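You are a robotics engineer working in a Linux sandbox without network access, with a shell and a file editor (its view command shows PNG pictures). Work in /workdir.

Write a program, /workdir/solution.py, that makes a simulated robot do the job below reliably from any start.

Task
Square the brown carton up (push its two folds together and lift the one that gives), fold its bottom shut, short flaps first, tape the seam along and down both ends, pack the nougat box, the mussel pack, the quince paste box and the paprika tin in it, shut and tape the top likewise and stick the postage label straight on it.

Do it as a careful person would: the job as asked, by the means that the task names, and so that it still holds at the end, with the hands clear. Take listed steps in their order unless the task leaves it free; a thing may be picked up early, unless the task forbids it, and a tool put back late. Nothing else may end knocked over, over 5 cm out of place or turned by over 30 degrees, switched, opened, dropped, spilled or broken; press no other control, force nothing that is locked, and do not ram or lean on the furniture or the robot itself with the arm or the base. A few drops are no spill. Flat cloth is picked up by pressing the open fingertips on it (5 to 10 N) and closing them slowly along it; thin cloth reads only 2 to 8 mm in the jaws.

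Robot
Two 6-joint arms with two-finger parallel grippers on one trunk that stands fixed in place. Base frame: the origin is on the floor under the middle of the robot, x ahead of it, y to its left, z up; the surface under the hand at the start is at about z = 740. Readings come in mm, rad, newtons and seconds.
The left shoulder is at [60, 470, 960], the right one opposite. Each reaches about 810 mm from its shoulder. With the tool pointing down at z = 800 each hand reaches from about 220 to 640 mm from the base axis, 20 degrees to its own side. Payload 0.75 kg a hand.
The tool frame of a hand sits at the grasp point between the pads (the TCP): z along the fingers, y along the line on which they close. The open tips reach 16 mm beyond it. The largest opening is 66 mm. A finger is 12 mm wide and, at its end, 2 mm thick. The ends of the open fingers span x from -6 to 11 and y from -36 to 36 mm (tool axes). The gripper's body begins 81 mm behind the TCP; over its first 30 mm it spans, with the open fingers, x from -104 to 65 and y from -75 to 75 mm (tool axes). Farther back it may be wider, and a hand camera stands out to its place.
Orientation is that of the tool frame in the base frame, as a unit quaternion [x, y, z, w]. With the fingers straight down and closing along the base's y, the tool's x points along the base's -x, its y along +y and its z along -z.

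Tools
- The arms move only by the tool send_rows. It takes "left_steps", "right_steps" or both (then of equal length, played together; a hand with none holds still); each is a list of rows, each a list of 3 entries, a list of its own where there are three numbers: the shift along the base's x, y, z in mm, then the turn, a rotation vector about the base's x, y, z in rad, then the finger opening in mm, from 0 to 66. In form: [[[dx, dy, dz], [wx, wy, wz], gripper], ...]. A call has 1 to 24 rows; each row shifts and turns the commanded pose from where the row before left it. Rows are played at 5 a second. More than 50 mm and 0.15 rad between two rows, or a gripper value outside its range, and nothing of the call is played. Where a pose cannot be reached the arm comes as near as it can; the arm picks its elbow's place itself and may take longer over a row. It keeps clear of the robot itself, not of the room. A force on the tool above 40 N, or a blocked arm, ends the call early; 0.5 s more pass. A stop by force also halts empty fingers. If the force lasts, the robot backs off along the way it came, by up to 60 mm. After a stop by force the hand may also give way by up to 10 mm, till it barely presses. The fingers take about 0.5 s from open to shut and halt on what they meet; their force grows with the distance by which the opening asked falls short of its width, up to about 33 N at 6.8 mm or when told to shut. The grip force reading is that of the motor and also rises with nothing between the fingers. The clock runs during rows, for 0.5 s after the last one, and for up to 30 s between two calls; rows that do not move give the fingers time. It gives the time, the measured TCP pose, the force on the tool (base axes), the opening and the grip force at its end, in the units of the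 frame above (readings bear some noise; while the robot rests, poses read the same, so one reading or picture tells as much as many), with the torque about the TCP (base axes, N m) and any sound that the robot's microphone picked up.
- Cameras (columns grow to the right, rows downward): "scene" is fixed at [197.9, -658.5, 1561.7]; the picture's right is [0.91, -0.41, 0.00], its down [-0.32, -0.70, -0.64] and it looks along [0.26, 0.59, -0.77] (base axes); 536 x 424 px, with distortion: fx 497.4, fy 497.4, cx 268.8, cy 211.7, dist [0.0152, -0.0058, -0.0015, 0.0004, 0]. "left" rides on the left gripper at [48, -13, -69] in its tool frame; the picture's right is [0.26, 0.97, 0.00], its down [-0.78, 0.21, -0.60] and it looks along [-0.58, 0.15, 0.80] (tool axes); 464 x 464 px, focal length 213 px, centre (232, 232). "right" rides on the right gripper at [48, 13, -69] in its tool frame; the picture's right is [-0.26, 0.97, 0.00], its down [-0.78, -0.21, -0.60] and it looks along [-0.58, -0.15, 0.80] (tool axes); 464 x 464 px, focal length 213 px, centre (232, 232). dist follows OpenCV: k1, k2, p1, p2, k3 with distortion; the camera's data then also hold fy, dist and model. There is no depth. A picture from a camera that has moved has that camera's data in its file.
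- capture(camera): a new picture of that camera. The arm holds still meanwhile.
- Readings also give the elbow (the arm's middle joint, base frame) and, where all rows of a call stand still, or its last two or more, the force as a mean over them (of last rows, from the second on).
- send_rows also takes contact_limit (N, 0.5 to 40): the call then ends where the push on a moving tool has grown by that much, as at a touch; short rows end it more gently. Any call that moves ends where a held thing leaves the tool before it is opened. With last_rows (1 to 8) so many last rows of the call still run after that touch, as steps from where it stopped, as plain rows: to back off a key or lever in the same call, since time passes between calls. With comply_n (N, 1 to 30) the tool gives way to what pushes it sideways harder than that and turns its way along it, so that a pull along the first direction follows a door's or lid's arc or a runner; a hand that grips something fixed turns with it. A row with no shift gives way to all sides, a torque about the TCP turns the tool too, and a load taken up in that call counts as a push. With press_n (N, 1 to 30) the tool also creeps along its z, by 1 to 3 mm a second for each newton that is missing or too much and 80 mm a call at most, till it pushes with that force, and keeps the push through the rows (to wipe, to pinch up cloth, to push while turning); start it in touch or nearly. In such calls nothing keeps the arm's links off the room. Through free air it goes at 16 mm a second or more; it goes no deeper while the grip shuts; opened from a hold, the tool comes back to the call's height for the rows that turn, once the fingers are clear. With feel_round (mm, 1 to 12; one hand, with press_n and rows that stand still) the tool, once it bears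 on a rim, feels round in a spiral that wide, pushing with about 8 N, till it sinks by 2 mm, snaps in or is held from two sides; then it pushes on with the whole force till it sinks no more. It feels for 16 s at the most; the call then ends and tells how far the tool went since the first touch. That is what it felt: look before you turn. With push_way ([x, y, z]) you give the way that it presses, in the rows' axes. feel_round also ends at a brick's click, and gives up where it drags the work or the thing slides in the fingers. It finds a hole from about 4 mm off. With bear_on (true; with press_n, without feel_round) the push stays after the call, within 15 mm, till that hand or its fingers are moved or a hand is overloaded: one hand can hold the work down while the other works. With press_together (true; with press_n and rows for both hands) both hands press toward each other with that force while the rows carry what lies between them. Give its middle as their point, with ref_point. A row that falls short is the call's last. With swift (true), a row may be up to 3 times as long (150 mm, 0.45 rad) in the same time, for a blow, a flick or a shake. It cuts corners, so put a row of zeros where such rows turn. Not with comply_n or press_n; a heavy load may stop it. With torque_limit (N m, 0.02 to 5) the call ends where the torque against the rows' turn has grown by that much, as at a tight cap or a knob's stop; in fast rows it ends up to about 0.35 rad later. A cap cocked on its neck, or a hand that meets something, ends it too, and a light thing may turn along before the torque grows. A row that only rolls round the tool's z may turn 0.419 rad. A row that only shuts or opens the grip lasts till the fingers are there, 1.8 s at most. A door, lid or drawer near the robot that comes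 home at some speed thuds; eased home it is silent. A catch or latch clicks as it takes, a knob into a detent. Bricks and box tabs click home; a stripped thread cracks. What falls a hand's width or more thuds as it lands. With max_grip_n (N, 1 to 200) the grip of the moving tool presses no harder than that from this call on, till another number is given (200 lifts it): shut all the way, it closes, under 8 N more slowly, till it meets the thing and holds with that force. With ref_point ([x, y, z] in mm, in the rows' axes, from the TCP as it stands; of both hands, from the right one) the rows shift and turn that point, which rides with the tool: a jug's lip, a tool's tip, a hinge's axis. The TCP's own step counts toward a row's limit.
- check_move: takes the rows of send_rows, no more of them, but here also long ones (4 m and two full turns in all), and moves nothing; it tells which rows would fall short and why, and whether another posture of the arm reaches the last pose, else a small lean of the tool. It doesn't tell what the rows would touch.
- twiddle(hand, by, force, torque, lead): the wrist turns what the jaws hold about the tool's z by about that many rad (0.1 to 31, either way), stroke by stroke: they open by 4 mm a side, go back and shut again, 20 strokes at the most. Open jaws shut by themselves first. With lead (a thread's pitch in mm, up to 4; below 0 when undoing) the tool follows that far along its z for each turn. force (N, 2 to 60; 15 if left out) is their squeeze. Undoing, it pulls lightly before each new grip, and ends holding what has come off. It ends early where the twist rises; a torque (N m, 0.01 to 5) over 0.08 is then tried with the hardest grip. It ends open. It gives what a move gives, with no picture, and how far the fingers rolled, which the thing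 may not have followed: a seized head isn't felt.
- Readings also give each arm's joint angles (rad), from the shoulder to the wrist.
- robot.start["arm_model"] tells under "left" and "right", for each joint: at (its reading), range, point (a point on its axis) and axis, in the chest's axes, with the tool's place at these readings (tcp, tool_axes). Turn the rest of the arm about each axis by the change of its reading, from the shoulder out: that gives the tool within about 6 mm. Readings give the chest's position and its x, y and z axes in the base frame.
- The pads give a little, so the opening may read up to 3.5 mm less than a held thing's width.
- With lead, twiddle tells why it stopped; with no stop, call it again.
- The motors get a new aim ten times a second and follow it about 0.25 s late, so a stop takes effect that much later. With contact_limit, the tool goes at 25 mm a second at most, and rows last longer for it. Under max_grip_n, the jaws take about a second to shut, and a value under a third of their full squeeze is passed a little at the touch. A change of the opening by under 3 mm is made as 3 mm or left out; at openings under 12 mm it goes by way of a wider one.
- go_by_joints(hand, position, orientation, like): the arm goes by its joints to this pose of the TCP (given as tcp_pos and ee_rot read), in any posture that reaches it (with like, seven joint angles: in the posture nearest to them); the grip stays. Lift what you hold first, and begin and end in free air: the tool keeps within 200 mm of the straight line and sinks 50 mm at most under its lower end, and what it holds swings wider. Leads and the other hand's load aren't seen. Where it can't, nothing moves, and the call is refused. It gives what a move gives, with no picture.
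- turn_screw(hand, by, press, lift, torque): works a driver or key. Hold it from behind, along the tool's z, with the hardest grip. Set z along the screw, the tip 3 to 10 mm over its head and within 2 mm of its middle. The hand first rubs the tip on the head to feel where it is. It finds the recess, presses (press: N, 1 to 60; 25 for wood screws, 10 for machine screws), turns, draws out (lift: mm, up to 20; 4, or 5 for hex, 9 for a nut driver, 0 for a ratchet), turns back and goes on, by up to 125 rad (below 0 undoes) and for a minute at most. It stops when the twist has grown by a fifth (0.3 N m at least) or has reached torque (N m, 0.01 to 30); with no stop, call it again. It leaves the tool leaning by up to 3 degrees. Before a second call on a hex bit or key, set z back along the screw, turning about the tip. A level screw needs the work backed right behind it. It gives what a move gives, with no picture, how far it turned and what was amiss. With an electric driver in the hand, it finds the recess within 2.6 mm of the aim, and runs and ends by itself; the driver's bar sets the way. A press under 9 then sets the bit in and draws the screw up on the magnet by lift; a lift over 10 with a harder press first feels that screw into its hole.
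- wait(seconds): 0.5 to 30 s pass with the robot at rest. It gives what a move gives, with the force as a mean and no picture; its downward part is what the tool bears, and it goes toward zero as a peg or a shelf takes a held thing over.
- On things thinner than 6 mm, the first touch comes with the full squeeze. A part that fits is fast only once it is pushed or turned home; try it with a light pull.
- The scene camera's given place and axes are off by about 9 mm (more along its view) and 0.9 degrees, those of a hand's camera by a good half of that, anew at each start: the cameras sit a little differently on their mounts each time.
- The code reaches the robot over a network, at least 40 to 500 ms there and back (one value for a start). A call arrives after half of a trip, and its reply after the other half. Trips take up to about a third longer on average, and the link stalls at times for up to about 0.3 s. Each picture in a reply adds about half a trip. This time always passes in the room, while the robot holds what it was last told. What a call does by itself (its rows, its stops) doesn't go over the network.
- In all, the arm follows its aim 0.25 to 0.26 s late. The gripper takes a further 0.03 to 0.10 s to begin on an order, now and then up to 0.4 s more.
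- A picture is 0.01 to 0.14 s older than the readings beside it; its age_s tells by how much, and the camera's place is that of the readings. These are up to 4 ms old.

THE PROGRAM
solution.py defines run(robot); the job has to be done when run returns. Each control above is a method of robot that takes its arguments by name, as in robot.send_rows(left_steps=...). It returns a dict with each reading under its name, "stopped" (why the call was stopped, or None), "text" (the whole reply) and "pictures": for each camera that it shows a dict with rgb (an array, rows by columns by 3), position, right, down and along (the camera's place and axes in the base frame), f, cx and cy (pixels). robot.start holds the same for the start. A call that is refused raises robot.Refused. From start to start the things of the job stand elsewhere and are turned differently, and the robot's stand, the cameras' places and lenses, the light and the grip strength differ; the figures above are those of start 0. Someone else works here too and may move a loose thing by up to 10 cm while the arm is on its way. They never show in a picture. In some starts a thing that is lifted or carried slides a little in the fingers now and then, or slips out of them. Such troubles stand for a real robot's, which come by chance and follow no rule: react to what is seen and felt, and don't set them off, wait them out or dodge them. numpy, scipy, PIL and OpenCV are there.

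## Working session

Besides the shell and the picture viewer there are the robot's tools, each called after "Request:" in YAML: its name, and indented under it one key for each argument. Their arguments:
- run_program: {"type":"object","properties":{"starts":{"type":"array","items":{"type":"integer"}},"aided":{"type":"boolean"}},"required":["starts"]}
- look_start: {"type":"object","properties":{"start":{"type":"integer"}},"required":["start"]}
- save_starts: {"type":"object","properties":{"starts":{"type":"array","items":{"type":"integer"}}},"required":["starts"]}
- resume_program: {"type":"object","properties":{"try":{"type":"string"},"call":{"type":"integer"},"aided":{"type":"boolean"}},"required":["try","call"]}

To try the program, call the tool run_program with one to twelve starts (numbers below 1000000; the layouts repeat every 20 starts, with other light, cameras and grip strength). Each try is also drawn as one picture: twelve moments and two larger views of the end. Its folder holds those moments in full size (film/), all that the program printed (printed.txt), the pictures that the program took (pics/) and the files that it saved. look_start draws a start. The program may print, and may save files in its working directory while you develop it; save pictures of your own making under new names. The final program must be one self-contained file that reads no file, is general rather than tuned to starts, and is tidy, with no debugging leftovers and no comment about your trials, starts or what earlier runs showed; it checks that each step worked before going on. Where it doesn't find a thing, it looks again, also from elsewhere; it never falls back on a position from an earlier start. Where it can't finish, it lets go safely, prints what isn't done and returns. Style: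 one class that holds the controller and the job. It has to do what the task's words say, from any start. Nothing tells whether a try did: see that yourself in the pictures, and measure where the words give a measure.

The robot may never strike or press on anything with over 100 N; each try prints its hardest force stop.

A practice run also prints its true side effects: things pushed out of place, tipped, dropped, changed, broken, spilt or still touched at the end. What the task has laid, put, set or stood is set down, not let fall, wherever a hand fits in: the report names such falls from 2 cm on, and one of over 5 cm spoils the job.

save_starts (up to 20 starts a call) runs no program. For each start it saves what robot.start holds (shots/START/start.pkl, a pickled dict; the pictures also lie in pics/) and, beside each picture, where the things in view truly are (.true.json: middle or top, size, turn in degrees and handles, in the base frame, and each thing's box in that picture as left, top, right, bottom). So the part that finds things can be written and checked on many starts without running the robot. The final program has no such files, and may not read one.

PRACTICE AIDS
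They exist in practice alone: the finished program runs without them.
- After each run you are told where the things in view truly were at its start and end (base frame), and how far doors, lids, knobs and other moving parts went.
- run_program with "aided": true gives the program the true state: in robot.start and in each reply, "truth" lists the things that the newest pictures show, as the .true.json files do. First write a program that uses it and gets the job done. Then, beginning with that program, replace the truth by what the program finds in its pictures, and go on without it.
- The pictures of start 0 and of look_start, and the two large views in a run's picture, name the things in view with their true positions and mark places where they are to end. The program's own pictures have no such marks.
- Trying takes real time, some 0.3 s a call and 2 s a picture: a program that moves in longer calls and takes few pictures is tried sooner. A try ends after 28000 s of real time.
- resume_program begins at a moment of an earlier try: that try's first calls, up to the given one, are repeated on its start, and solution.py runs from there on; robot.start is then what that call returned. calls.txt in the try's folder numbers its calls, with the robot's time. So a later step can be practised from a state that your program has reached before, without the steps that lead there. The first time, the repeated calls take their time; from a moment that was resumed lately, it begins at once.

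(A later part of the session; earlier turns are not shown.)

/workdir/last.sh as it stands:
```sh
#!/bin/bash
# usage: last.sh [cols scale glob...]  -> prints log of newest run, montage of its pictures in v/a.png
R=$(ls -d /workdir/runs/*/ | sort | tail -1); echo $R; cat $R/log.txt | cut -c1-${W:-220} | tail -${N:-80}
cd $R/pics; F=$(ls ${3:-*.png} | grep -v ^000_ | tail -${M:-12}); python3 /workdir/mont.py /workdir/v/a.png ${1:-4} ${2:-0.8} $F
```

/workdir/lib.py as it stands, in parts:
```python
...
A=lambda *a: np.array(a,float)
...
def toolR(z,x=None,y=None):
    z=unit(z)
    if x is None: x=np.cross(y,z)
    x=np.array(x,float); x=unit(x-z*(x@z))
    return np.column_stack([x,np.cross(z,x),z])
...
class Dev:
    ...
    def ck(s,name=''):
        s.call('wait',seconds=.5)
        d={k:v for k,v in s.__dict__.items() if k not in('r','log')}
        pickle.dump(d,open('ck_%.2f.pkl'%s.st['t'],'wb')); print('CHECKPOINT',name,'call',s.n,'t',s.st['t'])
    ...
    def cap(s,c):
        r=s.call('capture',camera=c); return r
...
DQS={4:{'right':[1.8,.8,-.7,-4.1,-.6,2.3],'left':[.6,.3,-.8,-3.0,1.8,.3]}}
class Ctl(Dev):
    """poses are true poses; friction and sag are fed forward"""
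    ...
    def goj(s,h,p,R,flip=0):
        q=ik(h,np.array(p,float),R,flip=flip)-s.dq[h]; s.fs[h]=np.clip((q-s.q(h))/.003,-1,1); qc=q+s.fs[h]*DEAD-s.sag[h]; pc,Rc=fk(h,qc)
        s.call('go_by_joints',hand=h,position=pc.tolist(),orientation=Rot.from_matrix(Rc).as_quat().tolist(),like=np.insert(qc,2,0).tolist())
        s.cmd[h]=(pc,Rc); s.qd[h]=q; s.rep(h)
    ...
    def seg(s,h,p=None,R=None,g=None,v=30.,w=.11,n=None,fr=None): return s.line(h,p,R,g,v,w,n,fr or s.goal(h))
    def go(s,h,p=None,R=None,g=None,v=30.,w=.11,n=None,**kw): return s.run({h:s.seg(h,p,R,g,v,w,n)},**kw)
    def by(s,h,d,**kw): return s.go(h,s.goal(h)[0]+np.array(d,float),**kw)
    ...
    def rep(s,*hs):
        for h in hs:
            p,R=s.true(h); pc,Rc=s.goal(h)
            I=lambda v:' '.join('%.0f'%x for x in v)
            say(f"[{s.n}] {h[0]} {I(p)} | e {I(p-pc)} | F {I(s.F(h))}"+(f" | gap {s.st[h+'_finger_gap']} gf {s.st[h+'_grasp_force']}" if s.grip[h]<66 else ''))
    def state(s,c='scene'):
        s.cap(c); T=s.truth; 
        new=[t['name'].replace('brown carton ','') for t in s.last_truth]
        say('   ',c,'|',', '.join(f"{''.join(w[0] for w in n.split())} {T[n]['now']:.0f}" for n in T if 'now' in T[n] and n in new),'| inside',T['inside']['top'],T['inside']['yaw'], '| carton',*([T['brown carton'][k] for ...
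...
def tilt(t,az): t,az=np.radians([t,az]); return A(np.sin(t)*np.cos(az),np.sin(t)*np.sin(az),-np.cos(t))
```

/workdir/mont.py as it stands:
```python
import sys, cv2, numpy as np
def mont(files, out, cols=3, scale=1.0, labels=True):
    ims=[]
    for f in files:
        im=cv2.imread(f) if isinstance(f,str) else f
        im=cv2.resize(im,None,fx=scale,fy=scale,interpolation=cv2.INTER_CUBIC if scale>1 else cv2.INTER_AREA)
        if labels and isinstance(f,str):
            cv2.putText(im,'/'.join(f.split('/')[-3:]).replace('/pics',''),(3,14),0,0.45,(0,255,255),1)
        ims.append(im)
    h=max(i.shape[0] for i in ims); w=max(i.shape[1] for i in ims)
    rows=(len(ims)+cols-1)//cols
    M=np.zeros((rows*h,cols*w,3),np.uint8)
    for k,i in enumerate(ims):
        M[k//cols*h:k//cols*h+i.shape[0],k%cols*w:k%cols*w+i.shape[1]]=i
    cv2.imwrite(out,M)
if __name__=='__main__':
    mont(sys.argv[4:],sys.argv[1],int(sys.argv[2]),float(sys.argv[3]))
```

```bash
cd /workdir; ./last.sh 5 0.7; ls runs; head -3 runs/008*/calls.txt; tail -1 runs/008*/calls.txt
```

```text
/workdir/runs/008_start6/
[40] l 432 3 802 | e 1 3 0 | F 10 -10 -7
[41] l 428 14 801 | e -3 2 -13 | F 11 -11 -9
[42] r 427 -346 828 | e -0 1 0 | F 2 0 4
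[43] l 433 13 758 | e 2 0 3 | F -10 11 11
[43] r 428 -348 771 | e 0 -1 1 | F 0 -1 7
[44] r 429 -337 770 | e 2 -5 -0 | F -6 -6 8
[44] l 434 12 757 | e 3 -0 3 | F -11 10 11
[45] r 429 -327 770 | e 2 -5 -0 | F -7 -8 9
[45] l 434 12 756 | e 3 -0 1 | F -9 10 10
[46] r 433 -326 770 | e 5 -14 -0 | F -11 -17 12
[46] l 434 12 757 | e 3 -1 2 | F -10 12 12
    scene | lbf 0, fbf 0, lw 2, ltf 0, bbf 0, ftf -0, bw 178, btf 0 | inside [391.0, -103.0, 816.0] -90.0 | carton [433.0, -103.0, 742.0] -90.0 0
[49] r 431 -326 779 | e 4 -14 -4 | F 3 -10 -8
[49] l 434 12 757 | e 3 -1 2 | F -11 12 13
    scene | lbf 0, fbf 0, lw 2, ltf 0, bbf 0, ftf 0, bw 178, btf 0 | inside [391.0, -101.0, 819.0] -90.0 | carton [433.0, -103.0, 745.0] -90.0 2
[51] r 431 -325 794 | e 4 -15 -5 | F -1 -12 -7
[51] l 435 12 757 | e 4 0 2 | F -8 12 13
    scene | lbf 0, fbf 0, lw 2, ltf 0, bbf 0, ftf 0, bw 178, btf 0 | inside [391.0, -97.0, 823.0] -90.0 | carton [433.0, -103.0, 749.0] -90.0 4
[53] r 433 -322 816 | e 6 -17 -3 | F -1 -17 -7
[53] l 435 12 757 | e 4 0 2 | F -7 11 12
    scene | lbf 0, fbf 0, lw 2, ltf 0, bbf 0, ftf -0, bw 178, btf 0 | inside [391.0, -93.0, 829.0] -90.0 | carton [433.0, -102.0, 755.0] -90.0 7
[55] r 427 -292 849 | e -0 -3 -4 | F -1 -3 -7
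[55] l 435 12 757 | e 4 -0 2 | F -5 6 11
    scene | lbf 0, fbf 0, lw 2, ltf 0, bbf 0, ftf -0, bw 178, btf 0 | inside [392.0, -76.0, 845.0] -90.0 | carton [434.0, -99.0, 774.0] -90.0 18
[57] r 427 -268 877 | e -1 -2 -4 | F 2 -2 -7
[57] l 436 12 758 | e 5 -1 3 | F -5 7 10
    scene | lbf 0, fbf 0, lw 2, ltf 0, bbf 0, ftf -0, bw 178, btf 0, rbf -0 | inside [393.0, -63.0, 854.0] -90.0 | carton [435.0, -94.0, 786.0] -90.0 25
[59] r 427 -238 896 | e -1 -2 -6 | F -1 -0 -8
[59] l 435 12 757 | e 4 -1 2 | F -5 6 10
    scene | lbf 0, fbf 0, lw 2, ltf 0, bbf 0, ftf -0, bw 178, btf 0, rbf -0 | inside [393.0, -50.0, 860.0] -89.0 | carton [435.0, -89.0, 797.0] -89.0 32
002_start4
003_start4
004_start28
004_start4
004_start8
005_start4
006_start6
007_start6
008_start6
1 2.4 s go_by_joints
2 4.2 s go_by_joints
3 5.4 s send_rows
63 51.9 s wait
```

View /workdir/v/a.png

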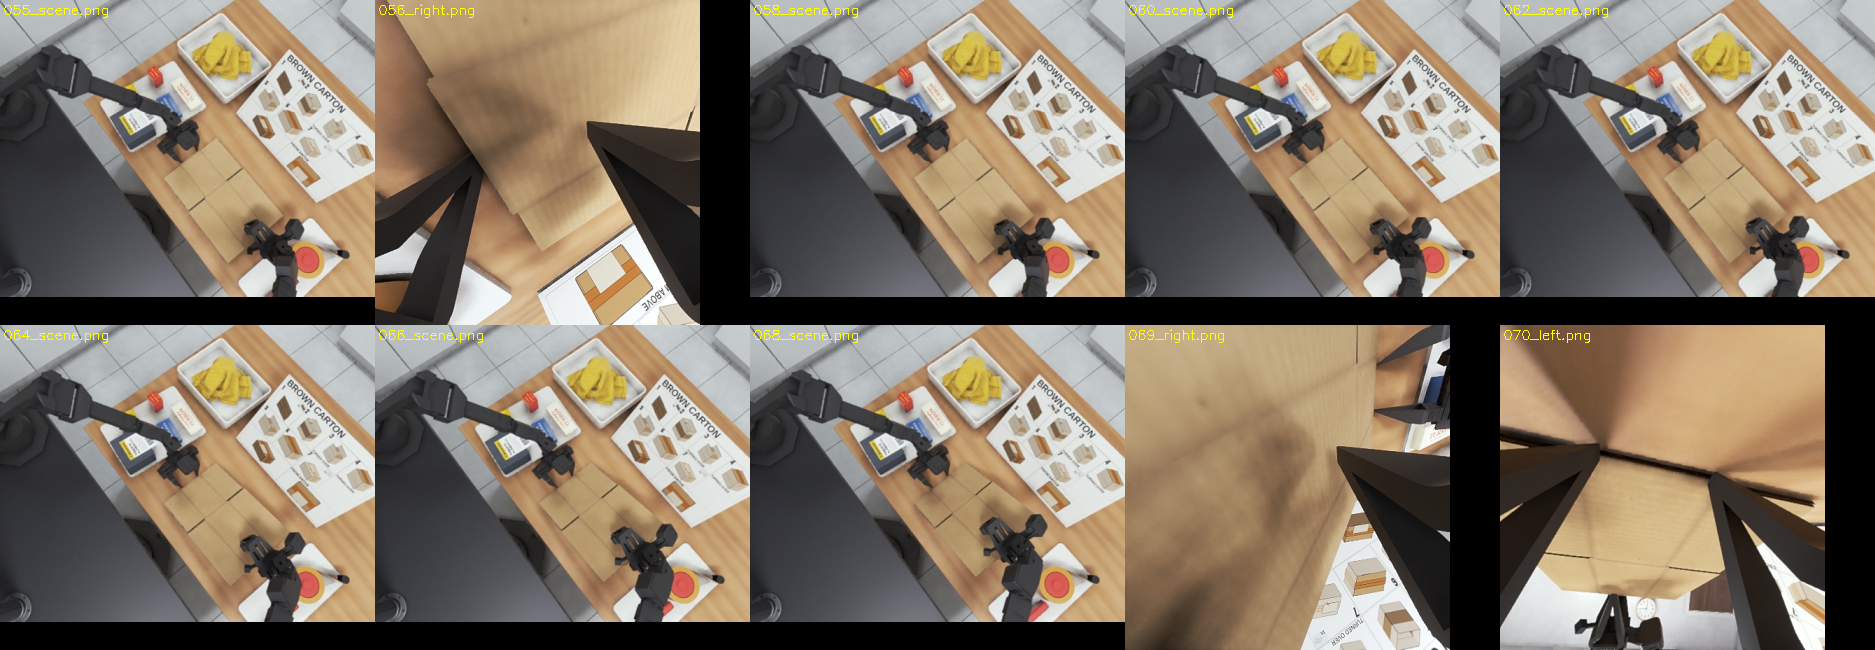

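```bash
cd /workdir; python3 - <<'E'
import cv2
from mont import mont
a=cv2.imread('runs/007_start6/pics/010_left.png')[130:270,0:464]; b=cv2.imread('runs/008_start6/pics/070_left.png')[120:280,0:464]
mont([cv2.rotate(a,cv2.ROTATE_180),cv2.rotate(b,cv2.ROTATE_180)],'v/b.png',1,3.2)
E
cat > solution.py <<'E'
import sys; sys.path.insert(0,'/workdir')
from lib import *
def run(robot):
    d=Ctl(robot,DQS[6])
    def pad(h,t,az):
        R=toolR(tilt(t,az),[-1,0,0]); sg=-np.sign(R[:,1]@tilt(90,az)); return R,A(2.5,33*sg,16)
    RL,tl=pad('left',20,-90); RR,tr=pad('right',20,90)
    d.go('right',A(425,-370,745)-RR@tr,v=20); d.go('right',A(425,-372,800)-RR@tr,RR)
    d.by('left',[0,10,80]); d.goj('left',A(428,12,830)-RL@tl,RL); d.go('left',A(428,12,800)-RL@tl)
    d.state(); d.ck('above')
    d.run({'left':d.seg('left',A(428,12,741)-RL@tl,v=15),'right':d.seg('right',A(428,-372,742)-RR@tr,v=15)})
    d.go('right',A(428,-345,743)-RR@tr,n=4); d.state()
    for k in range(1,5):
        d.run({'left':d.seg('left',A(428,12-5*k,742)-RL@tl,n=2),'right':d.seg('right',A(428,-345+5*k,745)-RR@tr,n=2)}); d.state()
    d.cap('right'); d.cap('left')
    for z in (750,756,764,780):
        d.go('right',A(428,-325,z)-RR@tr,v=3); d.rep('left'); d.state()
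    d.ck('half')
E
```

```text
(no output)
```

View /workdir/v/b.png

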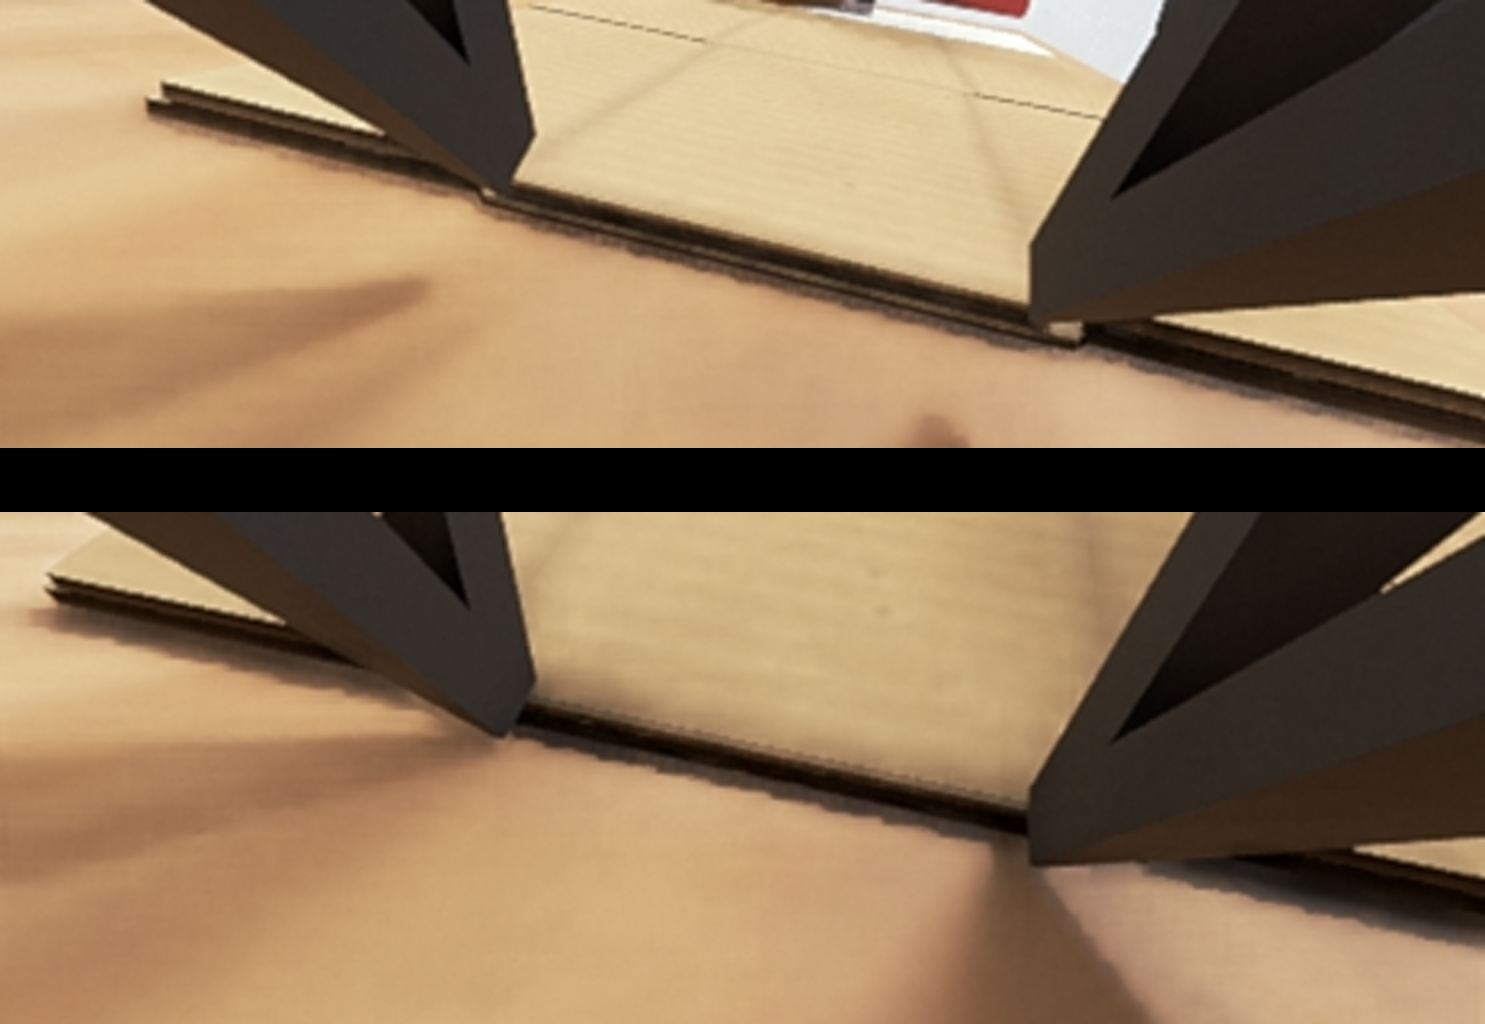

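Request:
resume_program:
  try: "runs/008_start6"
  call: 63
  aided: true

```text
start 6: the program ran to its end; ended at 75 s after 29 calls; force stops 0; side effects: carton is still touched; picture: runs/009_start6/film.png
truly, at the start (base frame, mm): brown carton middle [431.0, -128.0, 742.0], turned -90.0 degrees; nougat box middle [572.0, 200.0, 759.0], turned 87.0 degrees; brown carton inside top [388.0, -128.0, 816.0], turned -90.0 degrees; mussel pack middle [486.0, 193.0, 762.0], turned 82.0 degrees; quince paste box middle [398.0, 326.0, 766.0], turned 81.0 degrees; paprika tin middle [518.0, 315.0, 781.0], turned 91.0 degrees; postage label middle [372.0, 203.0, 823.0], turned 85.0 degrees; label feeder middle [346.0, 206.0, 785.0], turned 85.0 degrees; brown carton left bottom flap middle [349.0, -95.0, 748.0], turned to 0.0 degrees (shut 90.0, open 0.0); brown carton front bottom flap middle [345.0, -128.0, 742.0], turned to 0.0 degrees (shut 90.0, open 0.0); brown carton left wall middle [431.0, -95.0, 748.0], turned to 2.0 degrees (shut 90.0, open 0.0); parcel board middle [451.0, 246.0, 744.0], turned 85.0 degrees; brown carton left top flap middle [512.0, -95.0, 748.0], turned to 0.0 degrees (shut 90.0, open 0.0); brown carton back bottom flap middle [346.0, -273.0, 751.0], turned to 0.0 degrees (shut 90.0, open 0.0); brown carton front top flap middle [516.0, -128.0, 742.0], turned to 0.0 degrees (shut 90.0, open 0.0); brown carton back wall middle [431.0, -273.0, 751.0], turned to 178.0 degrees (shut 90.0, open 0.0)
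truly, at the end (base frame, mm): brown carton middle [447.0, -107.0, 745.0], turned -90.0 degrees; nougat box middle [572.0, 200.0, 759.0], turned 87.0 degrees; brown carton inside top [405.0, -109.0, 820.0], turned -90.0 degrees; mussel pack middle [486.0, 193.0, 762.0], turned 82.0 degrees; quince paste box middle [398.0, 326.0, 766.0], turned 81.0 degrees; paprika tin middle [518.0, 315.0, 781.0], turned 91.0 degrees; postage label middle [372.0, 203.0, 823.0], turned 85.0 degrees; brown carton left wall middle [447.0, -74.0, 753.0], turned to 2.0 degrees (shut 90.0, open 0.0); brown carton back wall middle [446.0, -252.0, 749.0], turned to 178.0 degrees (shut 90.0, open 0.0); brown carton left bottom flap middle [366.0, -74.0, 753.0], turned to 0.1 degrees (shut 90.0, open 0.0); brown carton back bottom flap middle [361.0, -252.0, 749.0], turned to 0.2 degrees (shut 90.0, open 0.0); brown carton front bottom flap middle [362.0, -106.0, 745.0], turned to 0.0 degrees (shut 90.0, open 0.0); brown carton left top flap middle [528.0, -74.0, 753.0], turned to 0.1 degrees (shut 90.0, open 0.0); brown carton back top flap middle [532.0, -252.0, 749.0], turned to 0.2 degrees (shut 90.0, open 0.0); brown carton front top flap middle [532.0, -107.0, 745.0], turned to 0.0 degrees (shut 90.0, open 0.0); red tape gun middle [468.0, -492.0, 777.0], turned -1.0 degrees
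truly, parts that move: brown carton left bottom flap turns from 90 (shut) to 0 (open) degrees: 0 at the start, 0 to 0.1 on the way, 0.1 at the end; brown carton front bottom flap turns from 90 (shut) to 0 (open) degrees: 0 at the start, 0 to 0 on the way, 0 at the end; brown carton left wall turns from 90 (shut) to 0 (open) degrees: 2 at the start, 2 to 2 on the way, 2 at the end; brown carton left top flap turns from 90 (shut) to 0 (open) degrees: 0 at the start, 0 to 0.1 on the way, 0.1 at the end; brown carton back bottom flap turns from 90 (shut) to 0 (open) degrees: 0 at the start, 0 to 0.2 on the way, 0.2 at the end; brown carton front top flap turns from 90 (shut) to 0 (open) degrees: 0 at the start, 0 to 0 on the way, 0 at the end; brown carton back wall turns from 90 (shut) to 0 (open) degrees: 178 at the start, 178 to 178 on the way, 178 at the end; brown carton back top flap turns from 90 (shut) to 0 (open) degrees: 0 at the start, 0 to 0.2 on the way, 0.2 at the end
loaded /workdir/runs/008_start6/ck_51.90.pkl
CHECKPOINT above call 70 t 60.8
CHECKPOINT half call 92 t 74.9
```

```bash
cd /workdir; ./last.sh 5 0.7
```

```text
/workdir/runs/009_start6/
[64] r 426 -344 771 | e -2 0 -1 | F 2 1 4
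[65] r 425 -348 823 | e -2 -2 -3 | F -2 -1 -6
[66] l 429 24 822 | e -2 1 -13 | F 9 -8 -6
[67] l 430 -12 853 | e -0 1 -4 | F -14 15 0
[68] l 430 -13 824 | e -1 1 -2 | F 3 -1 4
    scene | lbf 0, fbf -0, lw 2, ltf 0, bbf 0, ftf -0, bw 178, btf 0 | inside [392.0, -125.0, 816.0] -90.0 | carton [434.0, -125.0, 742.0] -90.0 0
[71] l 428 -12 765 | e -2 1 -2 | F 2 -2 8
[71] r 432 -346 775 | e 2 1 7 | F -12 -4 23
[72] r 437 -322 776 | e 7 -3 7 | F -7 -7 13
    scene | lbf 0, fbf 0, lw 2, ltf 0, bbf 0, ftf 0, bw 178, btf 0 | inside [404.0, -103.0, 820.0] -90.0 | carton [446.0, -100.0, 745.0] -90.0 2
[74] l 429 -16 766 | e -1 3 -3 | F -12 14 3
[74] r 435 -317 775 | e 5 -2 4 | F -2 -3 2
    scene | lbf 0, fbf 0, lw 2, ltf 0, bbf 0, ftf 0, bw 178, btf 0 | inside [402.0, -97.0, 820.0] -90.0 | carton [444.0, -95.0, 745.0] -90.0 2
[76] l 432 -17 765 | e 2 6 -3 | F -16 23 8
[76] r 435 -315 775 | e 4 -5 4 | F -9 -9 13
    scene | lbf 0, fbf 0, lw 2, ltf 0, bbf 0, ftf 0, bw 178, btf 0 | inside [403.0, -96.0, 820.0] -91.0 | carton [446.0, -94.0, 745.0] -91.0 2
[78] l 435 -18 764 | e 5 10 -4 | F -17 29 10
[78] r 437 -315 775 | e 6 -11 4 | F -14 -14 16
    scene | lbf 0, fbf 0, lw 2, ltf 0, bbf 0, ftf 0, bw 178, btf 0 | inside [406.0, -96.0, 820.0] -91.0 | carton [448.0, -94.0, 745.0] -91.0 2
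[80] l 438 -20 765 | e 7 14 -3 | F -16 29 10
[80] r 439 -309 776 | e 8 -10 4 | F -7 -11 14
    scene | lbf 0, fbf 0, lw 2, ltf 0, bbf 0, ftf 0, bw 178, btf 0 | inside [409.0, -97.0, 820.0] -91.0 | carton [451.0, -96.0, 745.0] -91.0 2
[84] r 433 -300 776 | e 2 -1 -0 | F 1 -1 -4
[84] l 434 -27 765 | e 4 7 -3 | F -10 16 7
    scene | lbf 0, fbf 0, lw 2, ltf 0, bbf 0, ftf 0, bw 178, btf 0 | inside [405.0, -106.0, 820.0] -91.0 | carton [448.0, -104.0, 745.0] -91.0 2
[86] r 431 -299 779 | e 1 0 -3 | F 0 -1 -7
[86] l 432 -29 765 | e 2 5 -3 | F -9 12 4
    scene | lbf 0, fbf 0, lw 2, ltf 0, bbf 0, ftf 0, bw 178, btf 0 | inside [405.0, -108.0, 820.0] -90.0 | carton [447.0, -106.0, 745.0] -90.0 2
[88] r 431 -299 787 | e 1 1 -3 | F 6 2 -7
[88] l 432 -29 764 | e 1 5 -4 | F -9 10 5
    scene | lbf 0, fbf 0, lw 2, ltf 0, bbf 0, ftf 0, bw 178, btf 0 | inside [405.0, -109.0, 820.0] -90.0 | carton [447.0, -106.0, 745.0] -90.0 2
[90] r 431 -299 803 | e 0 0 -3 | F 5 1 -6
[90] l 432 -30 765 | e 1 4 -4 | F -7 11 6
    scene | lbf 0, fbf 0, lw 2, ltf 0, bbf 0, ftf 0, bw 178, btf 0 | inside [405.0, -109.0, 820.0] -90.0 | carton [447.0, -106.0, 745.0] -90.0 2
```

```bash
cd /workdir && cat lib.py && cat solution.py && cat last.sh && ls runs v | head -80
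```

```text
import numpy as np, time, os, pickle, cv2
from scipy.spatial.transform import Rotation as Rot
np.set_printoptions(suppress=True,precision=2,linewidth=200)
A=lambda *a: np.array(a,float)
def unit(v): v=np.array(v,float); return v/np.linalg.norm(v)
def rv(v): return Rot.from_rotvec(v).as_matrix()
def lg(R): return Rot.from_matrix(R).as_rotvec()
def Rz(a): c,s=np.cos(a),np.sin(a); return np.array([[c,-s,0],[s,c,0],[0,0,1.]])
def Ry(a): c,s=np.cos(a),np.sin(a); return np.array([[c,0,s],[0,1.,0],[-s,0,c]])
def toolR(z,x=None,y=None):
    z=unit(z)
    if x is None: x=np.cross(y,z)
    x=np.array(x,float); x=unit(x-z*(x@z))
    return np.column_stack([x,np.cross(z,x),z])
SG={'left':-1.,'right':1.}
LO=A(-3.054,-1.815,.035,-3.054,-1.832,-3.054); HI=A(3.054,1.221,3.106,3.054,2.199,3.054)
LU=np.hypot(300,60.); AU=np.arctan2(60,300); LF=300.; LT=199.7
def fk(h,q,full=False):
    s=SG[h]; S=A(60,-470*s,960); R1=Rz(s*q[0])
    E=S+R1@Ry(q[1]+AU)@A(0,0,LU); R3=R1@Ry(q[1]+q[2]); W=E+R3[:,2]*LF
    R4=R3@Rz(s*q[3]); R5=R4@Ry(q[4]); R=R5@Rz(s*q[5]); p=W+R[:,2]*LT
    if not full: return p,R
    ax=[A(0,0,s),R1[:,1],R1[:,1],s*R3[:,2],R4[:,1],s*R[:,2]]; pt=[S,S,E,W,W,W]
    Jm=np.array([np.r_[np.cross(a,p-o),a] for a,o in zip(ax,pt)]).T
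    return p,R,Jm,E,W
def ik(h,p,R,q0=None,flip=None):
    s=SG[h]; W=np.array(p,float)-R[:,2]*LT-A(60,-470*s,960)
    q1=s*np.arctan2(W[1],W[0]); r=np.hypot(W[0],W[1]); d=np.linalg.norm(W)
    c=(d*d-LU*LU-LF*LF)/(2*LU*LF)
    if abs(c)>1: return None
    b=np.arccos(c); q2=np.arctan2(r,W[2])-np.arctan2(LF*np.sin(b),LU+LF*c)-AU; q3=b+AU
    M=(Rz(s*q1)@Ry(q2+q3)).T@R
    q5=np.arccos(np.clip(M[2,2],-1,1)); a=np.arctan2(M[1,2],M[0,2]); g=np.arctan2(M[2,1],-M[2,0])
    wrap=lambda x:(x+np.pi)%(2*np.pi)-np.pi
    sol=[A(q1,q2,q3,s*a,q5,s*g),A(q1,q2,q3,wrap(s*a+np.pi),-q5,wrap(s*g+np.pi))]
    if flip is not None: return sol[flip]
    if q0 is None: return sol[0]
    return min(sol,key=lambda q:np.abs(q-q0).sum())
def ok(q,m=0.03): return q is not None and (q>LO+m).all() and (q<HI-m).all()

_log=None
def say(*a):
    global _log
    if _log is None: _log=open('log.txt','w')
    print(*a,file=_log,flush=True)
class Dev:
    def __init__(s, robot, state=None):
        s.r=robot; s.st=robot.start; s.n=0; s.log=[]
        s.cmd={h:s.pose(h) for h in SG}
        s.grip={h:66. for h in SG}
        s.truth={}
        s.take(s.st)
        import glob
        if s.st['t']>0:
            for f in sorted(glob.glob('/workdir/runs/*/ck_%.2f.pkl'%s.st['t']))[::-1]:
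                d=pickle.load(open(f,'rb'))
                if np.allclose(d['st']['right_tcp_pos'],s.st['right_tcp_pos'],atol=.5) and np.allclose(d['st']['left_tcp_pos'],s.st['left_tcp_pos'],atol=.5):
                    d.pop('st'); s.__dict__.update(d); print('loaded',f); break
            else: print('NO CHECKPOINT')
    def ck(s,name=''):
        s.call('wait',seconds=.5)
        d={k:v for k,v in s.__dict__.items() if k not in('r','log')}
        pickle.dump(d,open('ck_%.2f.pkl'%s.st['t'],'wb')); print('CHECKPOINT',name,'call',s.n,'t',s.st['t'])
    def take(s,r):
        for t in r.get('truth',[]): s.truth[t['name'].replace('brown carton ','')]=t
    def call(s,name,**kw):
        r=getattr(s.r,name)(**kw); s.n+=1
        if 't' in r: s.st=r
        if name=='capture': s.take(r)
        if r.get('stopped'): say('  STOPPED',r['stopped'])
        for k in r:
            if 'sound' in k or 'hear' in k: say('  SOUND',k,r[k])
        return r
    def pose(s,h): return np.array(s.st[h+'_tcp_pos'],float),Rot.from_quat(s.st[h+'_ee_rot']).as_matrix()
    def q(s,h): return np.array(s.st[h+'_joint angles'])[[0,1,3,4,5,6]]
    def F(s,h): return np.array(s.st[h+'_force'])
    def play(s,paths,**kw):
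        """paths: hand -> list of (p,R,grip), one per row"""
        n=max(len(v) for v in paths.values()); rows={}
        for h,P in paths.items():
            P=list(P)+[P[-1]]*(n-len(P)); p0,R0=s.cmd[h]; rows[h]=[]
            for p,R,g in P:
                g=s.grip[h] if g is None else g; s.grip[h]=g
                rows[h].append([(p-p0).tolist(),lg(R@R0.T).tolist(),float(g)]); p0,R0=p,R
            s.cmd[h]=(np.array(p0,float),R0)
        for i in range(0,n,24):
            r=s.call('send_rows',**{h+'_steps':v[i:i+24] for h,v in rows.items()},**kw)
            if r['stopped']: return r
        return r
    def line(s,h,p,R=None,g=None,v=45.,w=.14,n=None,fr=None):
        p0,R0=fr or s.cmd[h]; p=p0 if p is None else np.array(p,float); R=R0 if R is None else R
        a=lg(R@R0.T)
        n=n or int(max(1,np.ceil(np.linalg.norm(p-p0)/v),np.ceil(np.linalg.norm(a)/w)))
        return [(p0+(p-p0)*k/n,rv(a*k/n)@R0,g) for k in range(1,n+1)]
    def move(s,h,p,R=None,g=None,v=45.,w=.14,n=None,**kw):
        r=s.play({h:s.line(h,p,R,g,v,w,n)},**kw); s.show(h); return r
    def show(s,*hs):
        for h in hs:
            p,R=s.pose(h); pc,Rc=s.cmd[h]
            say(f"[{s.n}] {h} at {p} err {p-pc} {np.degrees(lg(R@Rc.T)).round(1)} F {s.F(h)} gap {s.st[h+'_finger_gap']} gf {s.st[h+'_grasp_force']}")
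    def cap(s,c):
        r=s.call('capture',camera=c); return r
    def tr(s,*keys):
        for n,t in s.truth.items():
            if any(k in n for k in keys): say('    ',n,{k:v for k,v in t.items() if k in('centre','now','yaw','tilt','top','size') or k not in('name','box','axis','pivot','handles','moves','shut_open','foot_top_z')})

DEAD=A(3,14,7.5,4.5,5.5,4.5)/1000; SAG=A(0,17,3,0,2,0)/1000
DQS={4:{'right':[1.8,.8,-.7,-4.1,-.6,2.3],'left':[.6,.3,-.8,-3.0,1.8,.3]}}
class Ctl(Dev):
    """poses are true poses; friction and sag are fed forward"""
    def __init__(s,robot,dq=None):
        s.dq={h:np.radians(dq[h]) for h in SG} if dq else None
        s.fs={h:np.zeros(6) for h in SG}; s.sag={h:SAG.copy() for h in SG}; s.qd={}
        Dev.__init__(s,robot)
        for h in SG: s.qd.setdefault(h,s.q(h))
    def goal(s,h): return fk(h,s.qd[h]+s.dq[h])
    def true(s,h): return fk(h,s.q(h)+s.dq[h])
    def solve(s,h,p,R,q0=None):
        q=ik(h,p,R,(s.qd[h] if q0 is None else q0)+s.dq[h])
        if q is None: raise Exception(f'out of reach {h} {p}')
        q=q-s.dq[h]
        if not ok(q,0): say('  LIMIT',h,q)
        return q
    def goj(s,h,p,R,flip=0):
        q=ik(h,np.array(p,float),R,flip=flip)-s.dq[h]; s.fs[h]=np.clip((q-s.q(h))/.003,-1,1); qc=q+s.fs[h]*DEAD-s.sag[h]; pc,Rc=fk(h,qc)
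        s.call('go_by_joints',hand=h,position=pc.tolist(),orientation=Rot.from_matrix(Rc).as_quat().tolist(),like=np.insert(qc,2,0).tolist())
        s.cmd[h]=(pc,Rc); s.qd[h]=q; s.rep(h)
    def run(s,paths,**kw):
        """paths: hand -> list of (p,R,grip) true poses"""
        out={}
        for h,P in paths.items():
            out[h]=[]
            for p,R,g in P:
                q=s.solve(h,p,R); s.fs[h]=np.clip(s.fs[h]+(q-s.qd[h])/.002,-1,1); s.qd[h]=q
                out[h].append(fk(h,q+s.fs[h]*DEAD-s.sag[h])+(g,))
        r=s.play(out,**kw); s.rep(*paths)
        if r['stopped'] and 'now the measured' in r['stopped']:
            for h in SG:
                s.cmd[h]=s.pose(h); s.qd[h]=s.q(h); s.fs[h]=np.clip(s.sag[h]/DEAD,-1,1)
        return r
    def seg(s,h,p=None,R=None,g=None,v=30.,w=.11,n=None,fr=None): return s.line(h,p,R,g,v,w,n,fr or s.goal(h))
    def go(s,h,p=None,R=None,g=None,v=30.,w=.11,n=None,**kw): return s.run({h:s.seg(h,p,R,g,v,w,n)},**kw)
    def by(s,h,d,**kw): return s.go(h,s.goal(h)[0]+np.array(d,float),**kw)
    def settle(s,h,n=2,tol=1.5):
        for _ in range(n):
            if np.linalg.norm(s.true(h)[0]-s.goal(h)[0])<tol: break
            p,R=s.goal(h); e=s.q(h)-s.qd[h]
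            s.sag[h]=s.sag[h]+np.clip(e*.7,-.006,.006); s.qd[h]=s.q(h); s.run({h:[(p,R,None)]})
    def rep(s,*hs):
        for h in hs:
            p,R=s.true(h); pc,Rc=s.goal(h)
            I=lambda v:' '.join('%.0f'%x for x in v)
            say(f"[{s.n}] {h[0]} {I(p)} | e {I(p-pc)} | F {I(s.F(h))}"+(f" | gap {s.st[h+'_finger_gap']} gf {s.st[h+'_grasp_force']}" if s.grip[h]<66 else ''))
    def state(s,c='scene'):
        s.cap(c); T=s.truth; 
        new=[t['name'].replace('brown carton ','') for t in s.last_truth]
        say('   ',c,'|',', '.join(f"{''.join(w[0] for w in n.split())} {T[n]['now']:.0f}" for n in T if 'now' in T[n] and n in new),'| inside',T['inside']['top'],T['inside']['yaw'], '| carton',*([T['brown carton'][k] for k in('centre','yaw','tilt')] if 'brown carton' in new else []))
    def take(s,r):
        if 'truth' in r: s.last_truth=r['truth']
        Dev.take(s,r)
DQS[6]={'right':[.3,-.8,1.2,.3,-2.1,-.6],'left':[.5,.5,-.7,-1.3,.3,-.5]}
def tilt(t,az): t,az=np.radians([t,az]); return A(np.sin(t)*np.cos(az),np.sin(t)*np.sin(az),-np.cos(t))
import sys; sys.path.insert(0,'/workdir')
from lib import *
def run(robot):
    d=Ctl(robot,DQS[6])
    def pad(h,t,az):
        R=toolR(tilt(t,az),[-1,0,0]); sg=-np.sign(R[:,1]@tilt(90,az)); return R,A(2.5,33*sg,16)
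    RL,tl=pad('left',20,-90); RR,tr=pad('right',20,90)
    d.go('right',A(425,-370,745)-RR@tr,v=20); d.go('right',A(425,-372,800)-RR@tr,RR)
    d.by('left',[0,10,80]); d.goj('left',A(428,12,830)-RL@tl,RL); d.go('left',A(428,12,800)-RL@tl)
    d.state(); d.ck('above')
    d.run({'left':d.seg('left',A(428,12,741)-RL@tl,v=15),'right':d.seg('right',A(428,-372,742)-RR@tr,v=15)})
    d.go('right',A(428,-345,743)-RR@tr,n=4); d.state()
    for k in range(1,5):
        d.run({'left':d.seg('left',A(428,12-5*k,742)-RL@tl,n=2),'right':d.seg('right',A(428,-345+5*k,745)-RR@tr,n=2)}); d.state()
    d.cap('right'); d.cap('left')
    for z in (750,756,764,780):
        d.go('right',A(428,-325,z)-RR@tr,v=3); d.rep('left'); d.state()
    d.ck('half')
#!/bin/bash
# usage: last.sh [cols scale glob...]  -> prints log of newest run, montage of its pictures in v/a.png
R=$(ls -d /workdir/runs/*/ | sort | tail -1); echo $R; cat $R/log.txt | cut -c1-${W:-220} | tail -${N:-80}
cd $R/pics; F=$(ls ${3:-*.png} | grep -v ^000_ | tail -${M:-12}); python3 /workdir/mont.py /workdir/v/a.png ${1:-4} ${2:-0.8} $F
runs:
002_start4
003_start4
004_start28
004_start4
004_start8
005_start4
006_start6
007_start6
008_start6
009_start6

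v:
a.png
b.png
c.png
camfit.pkl
```

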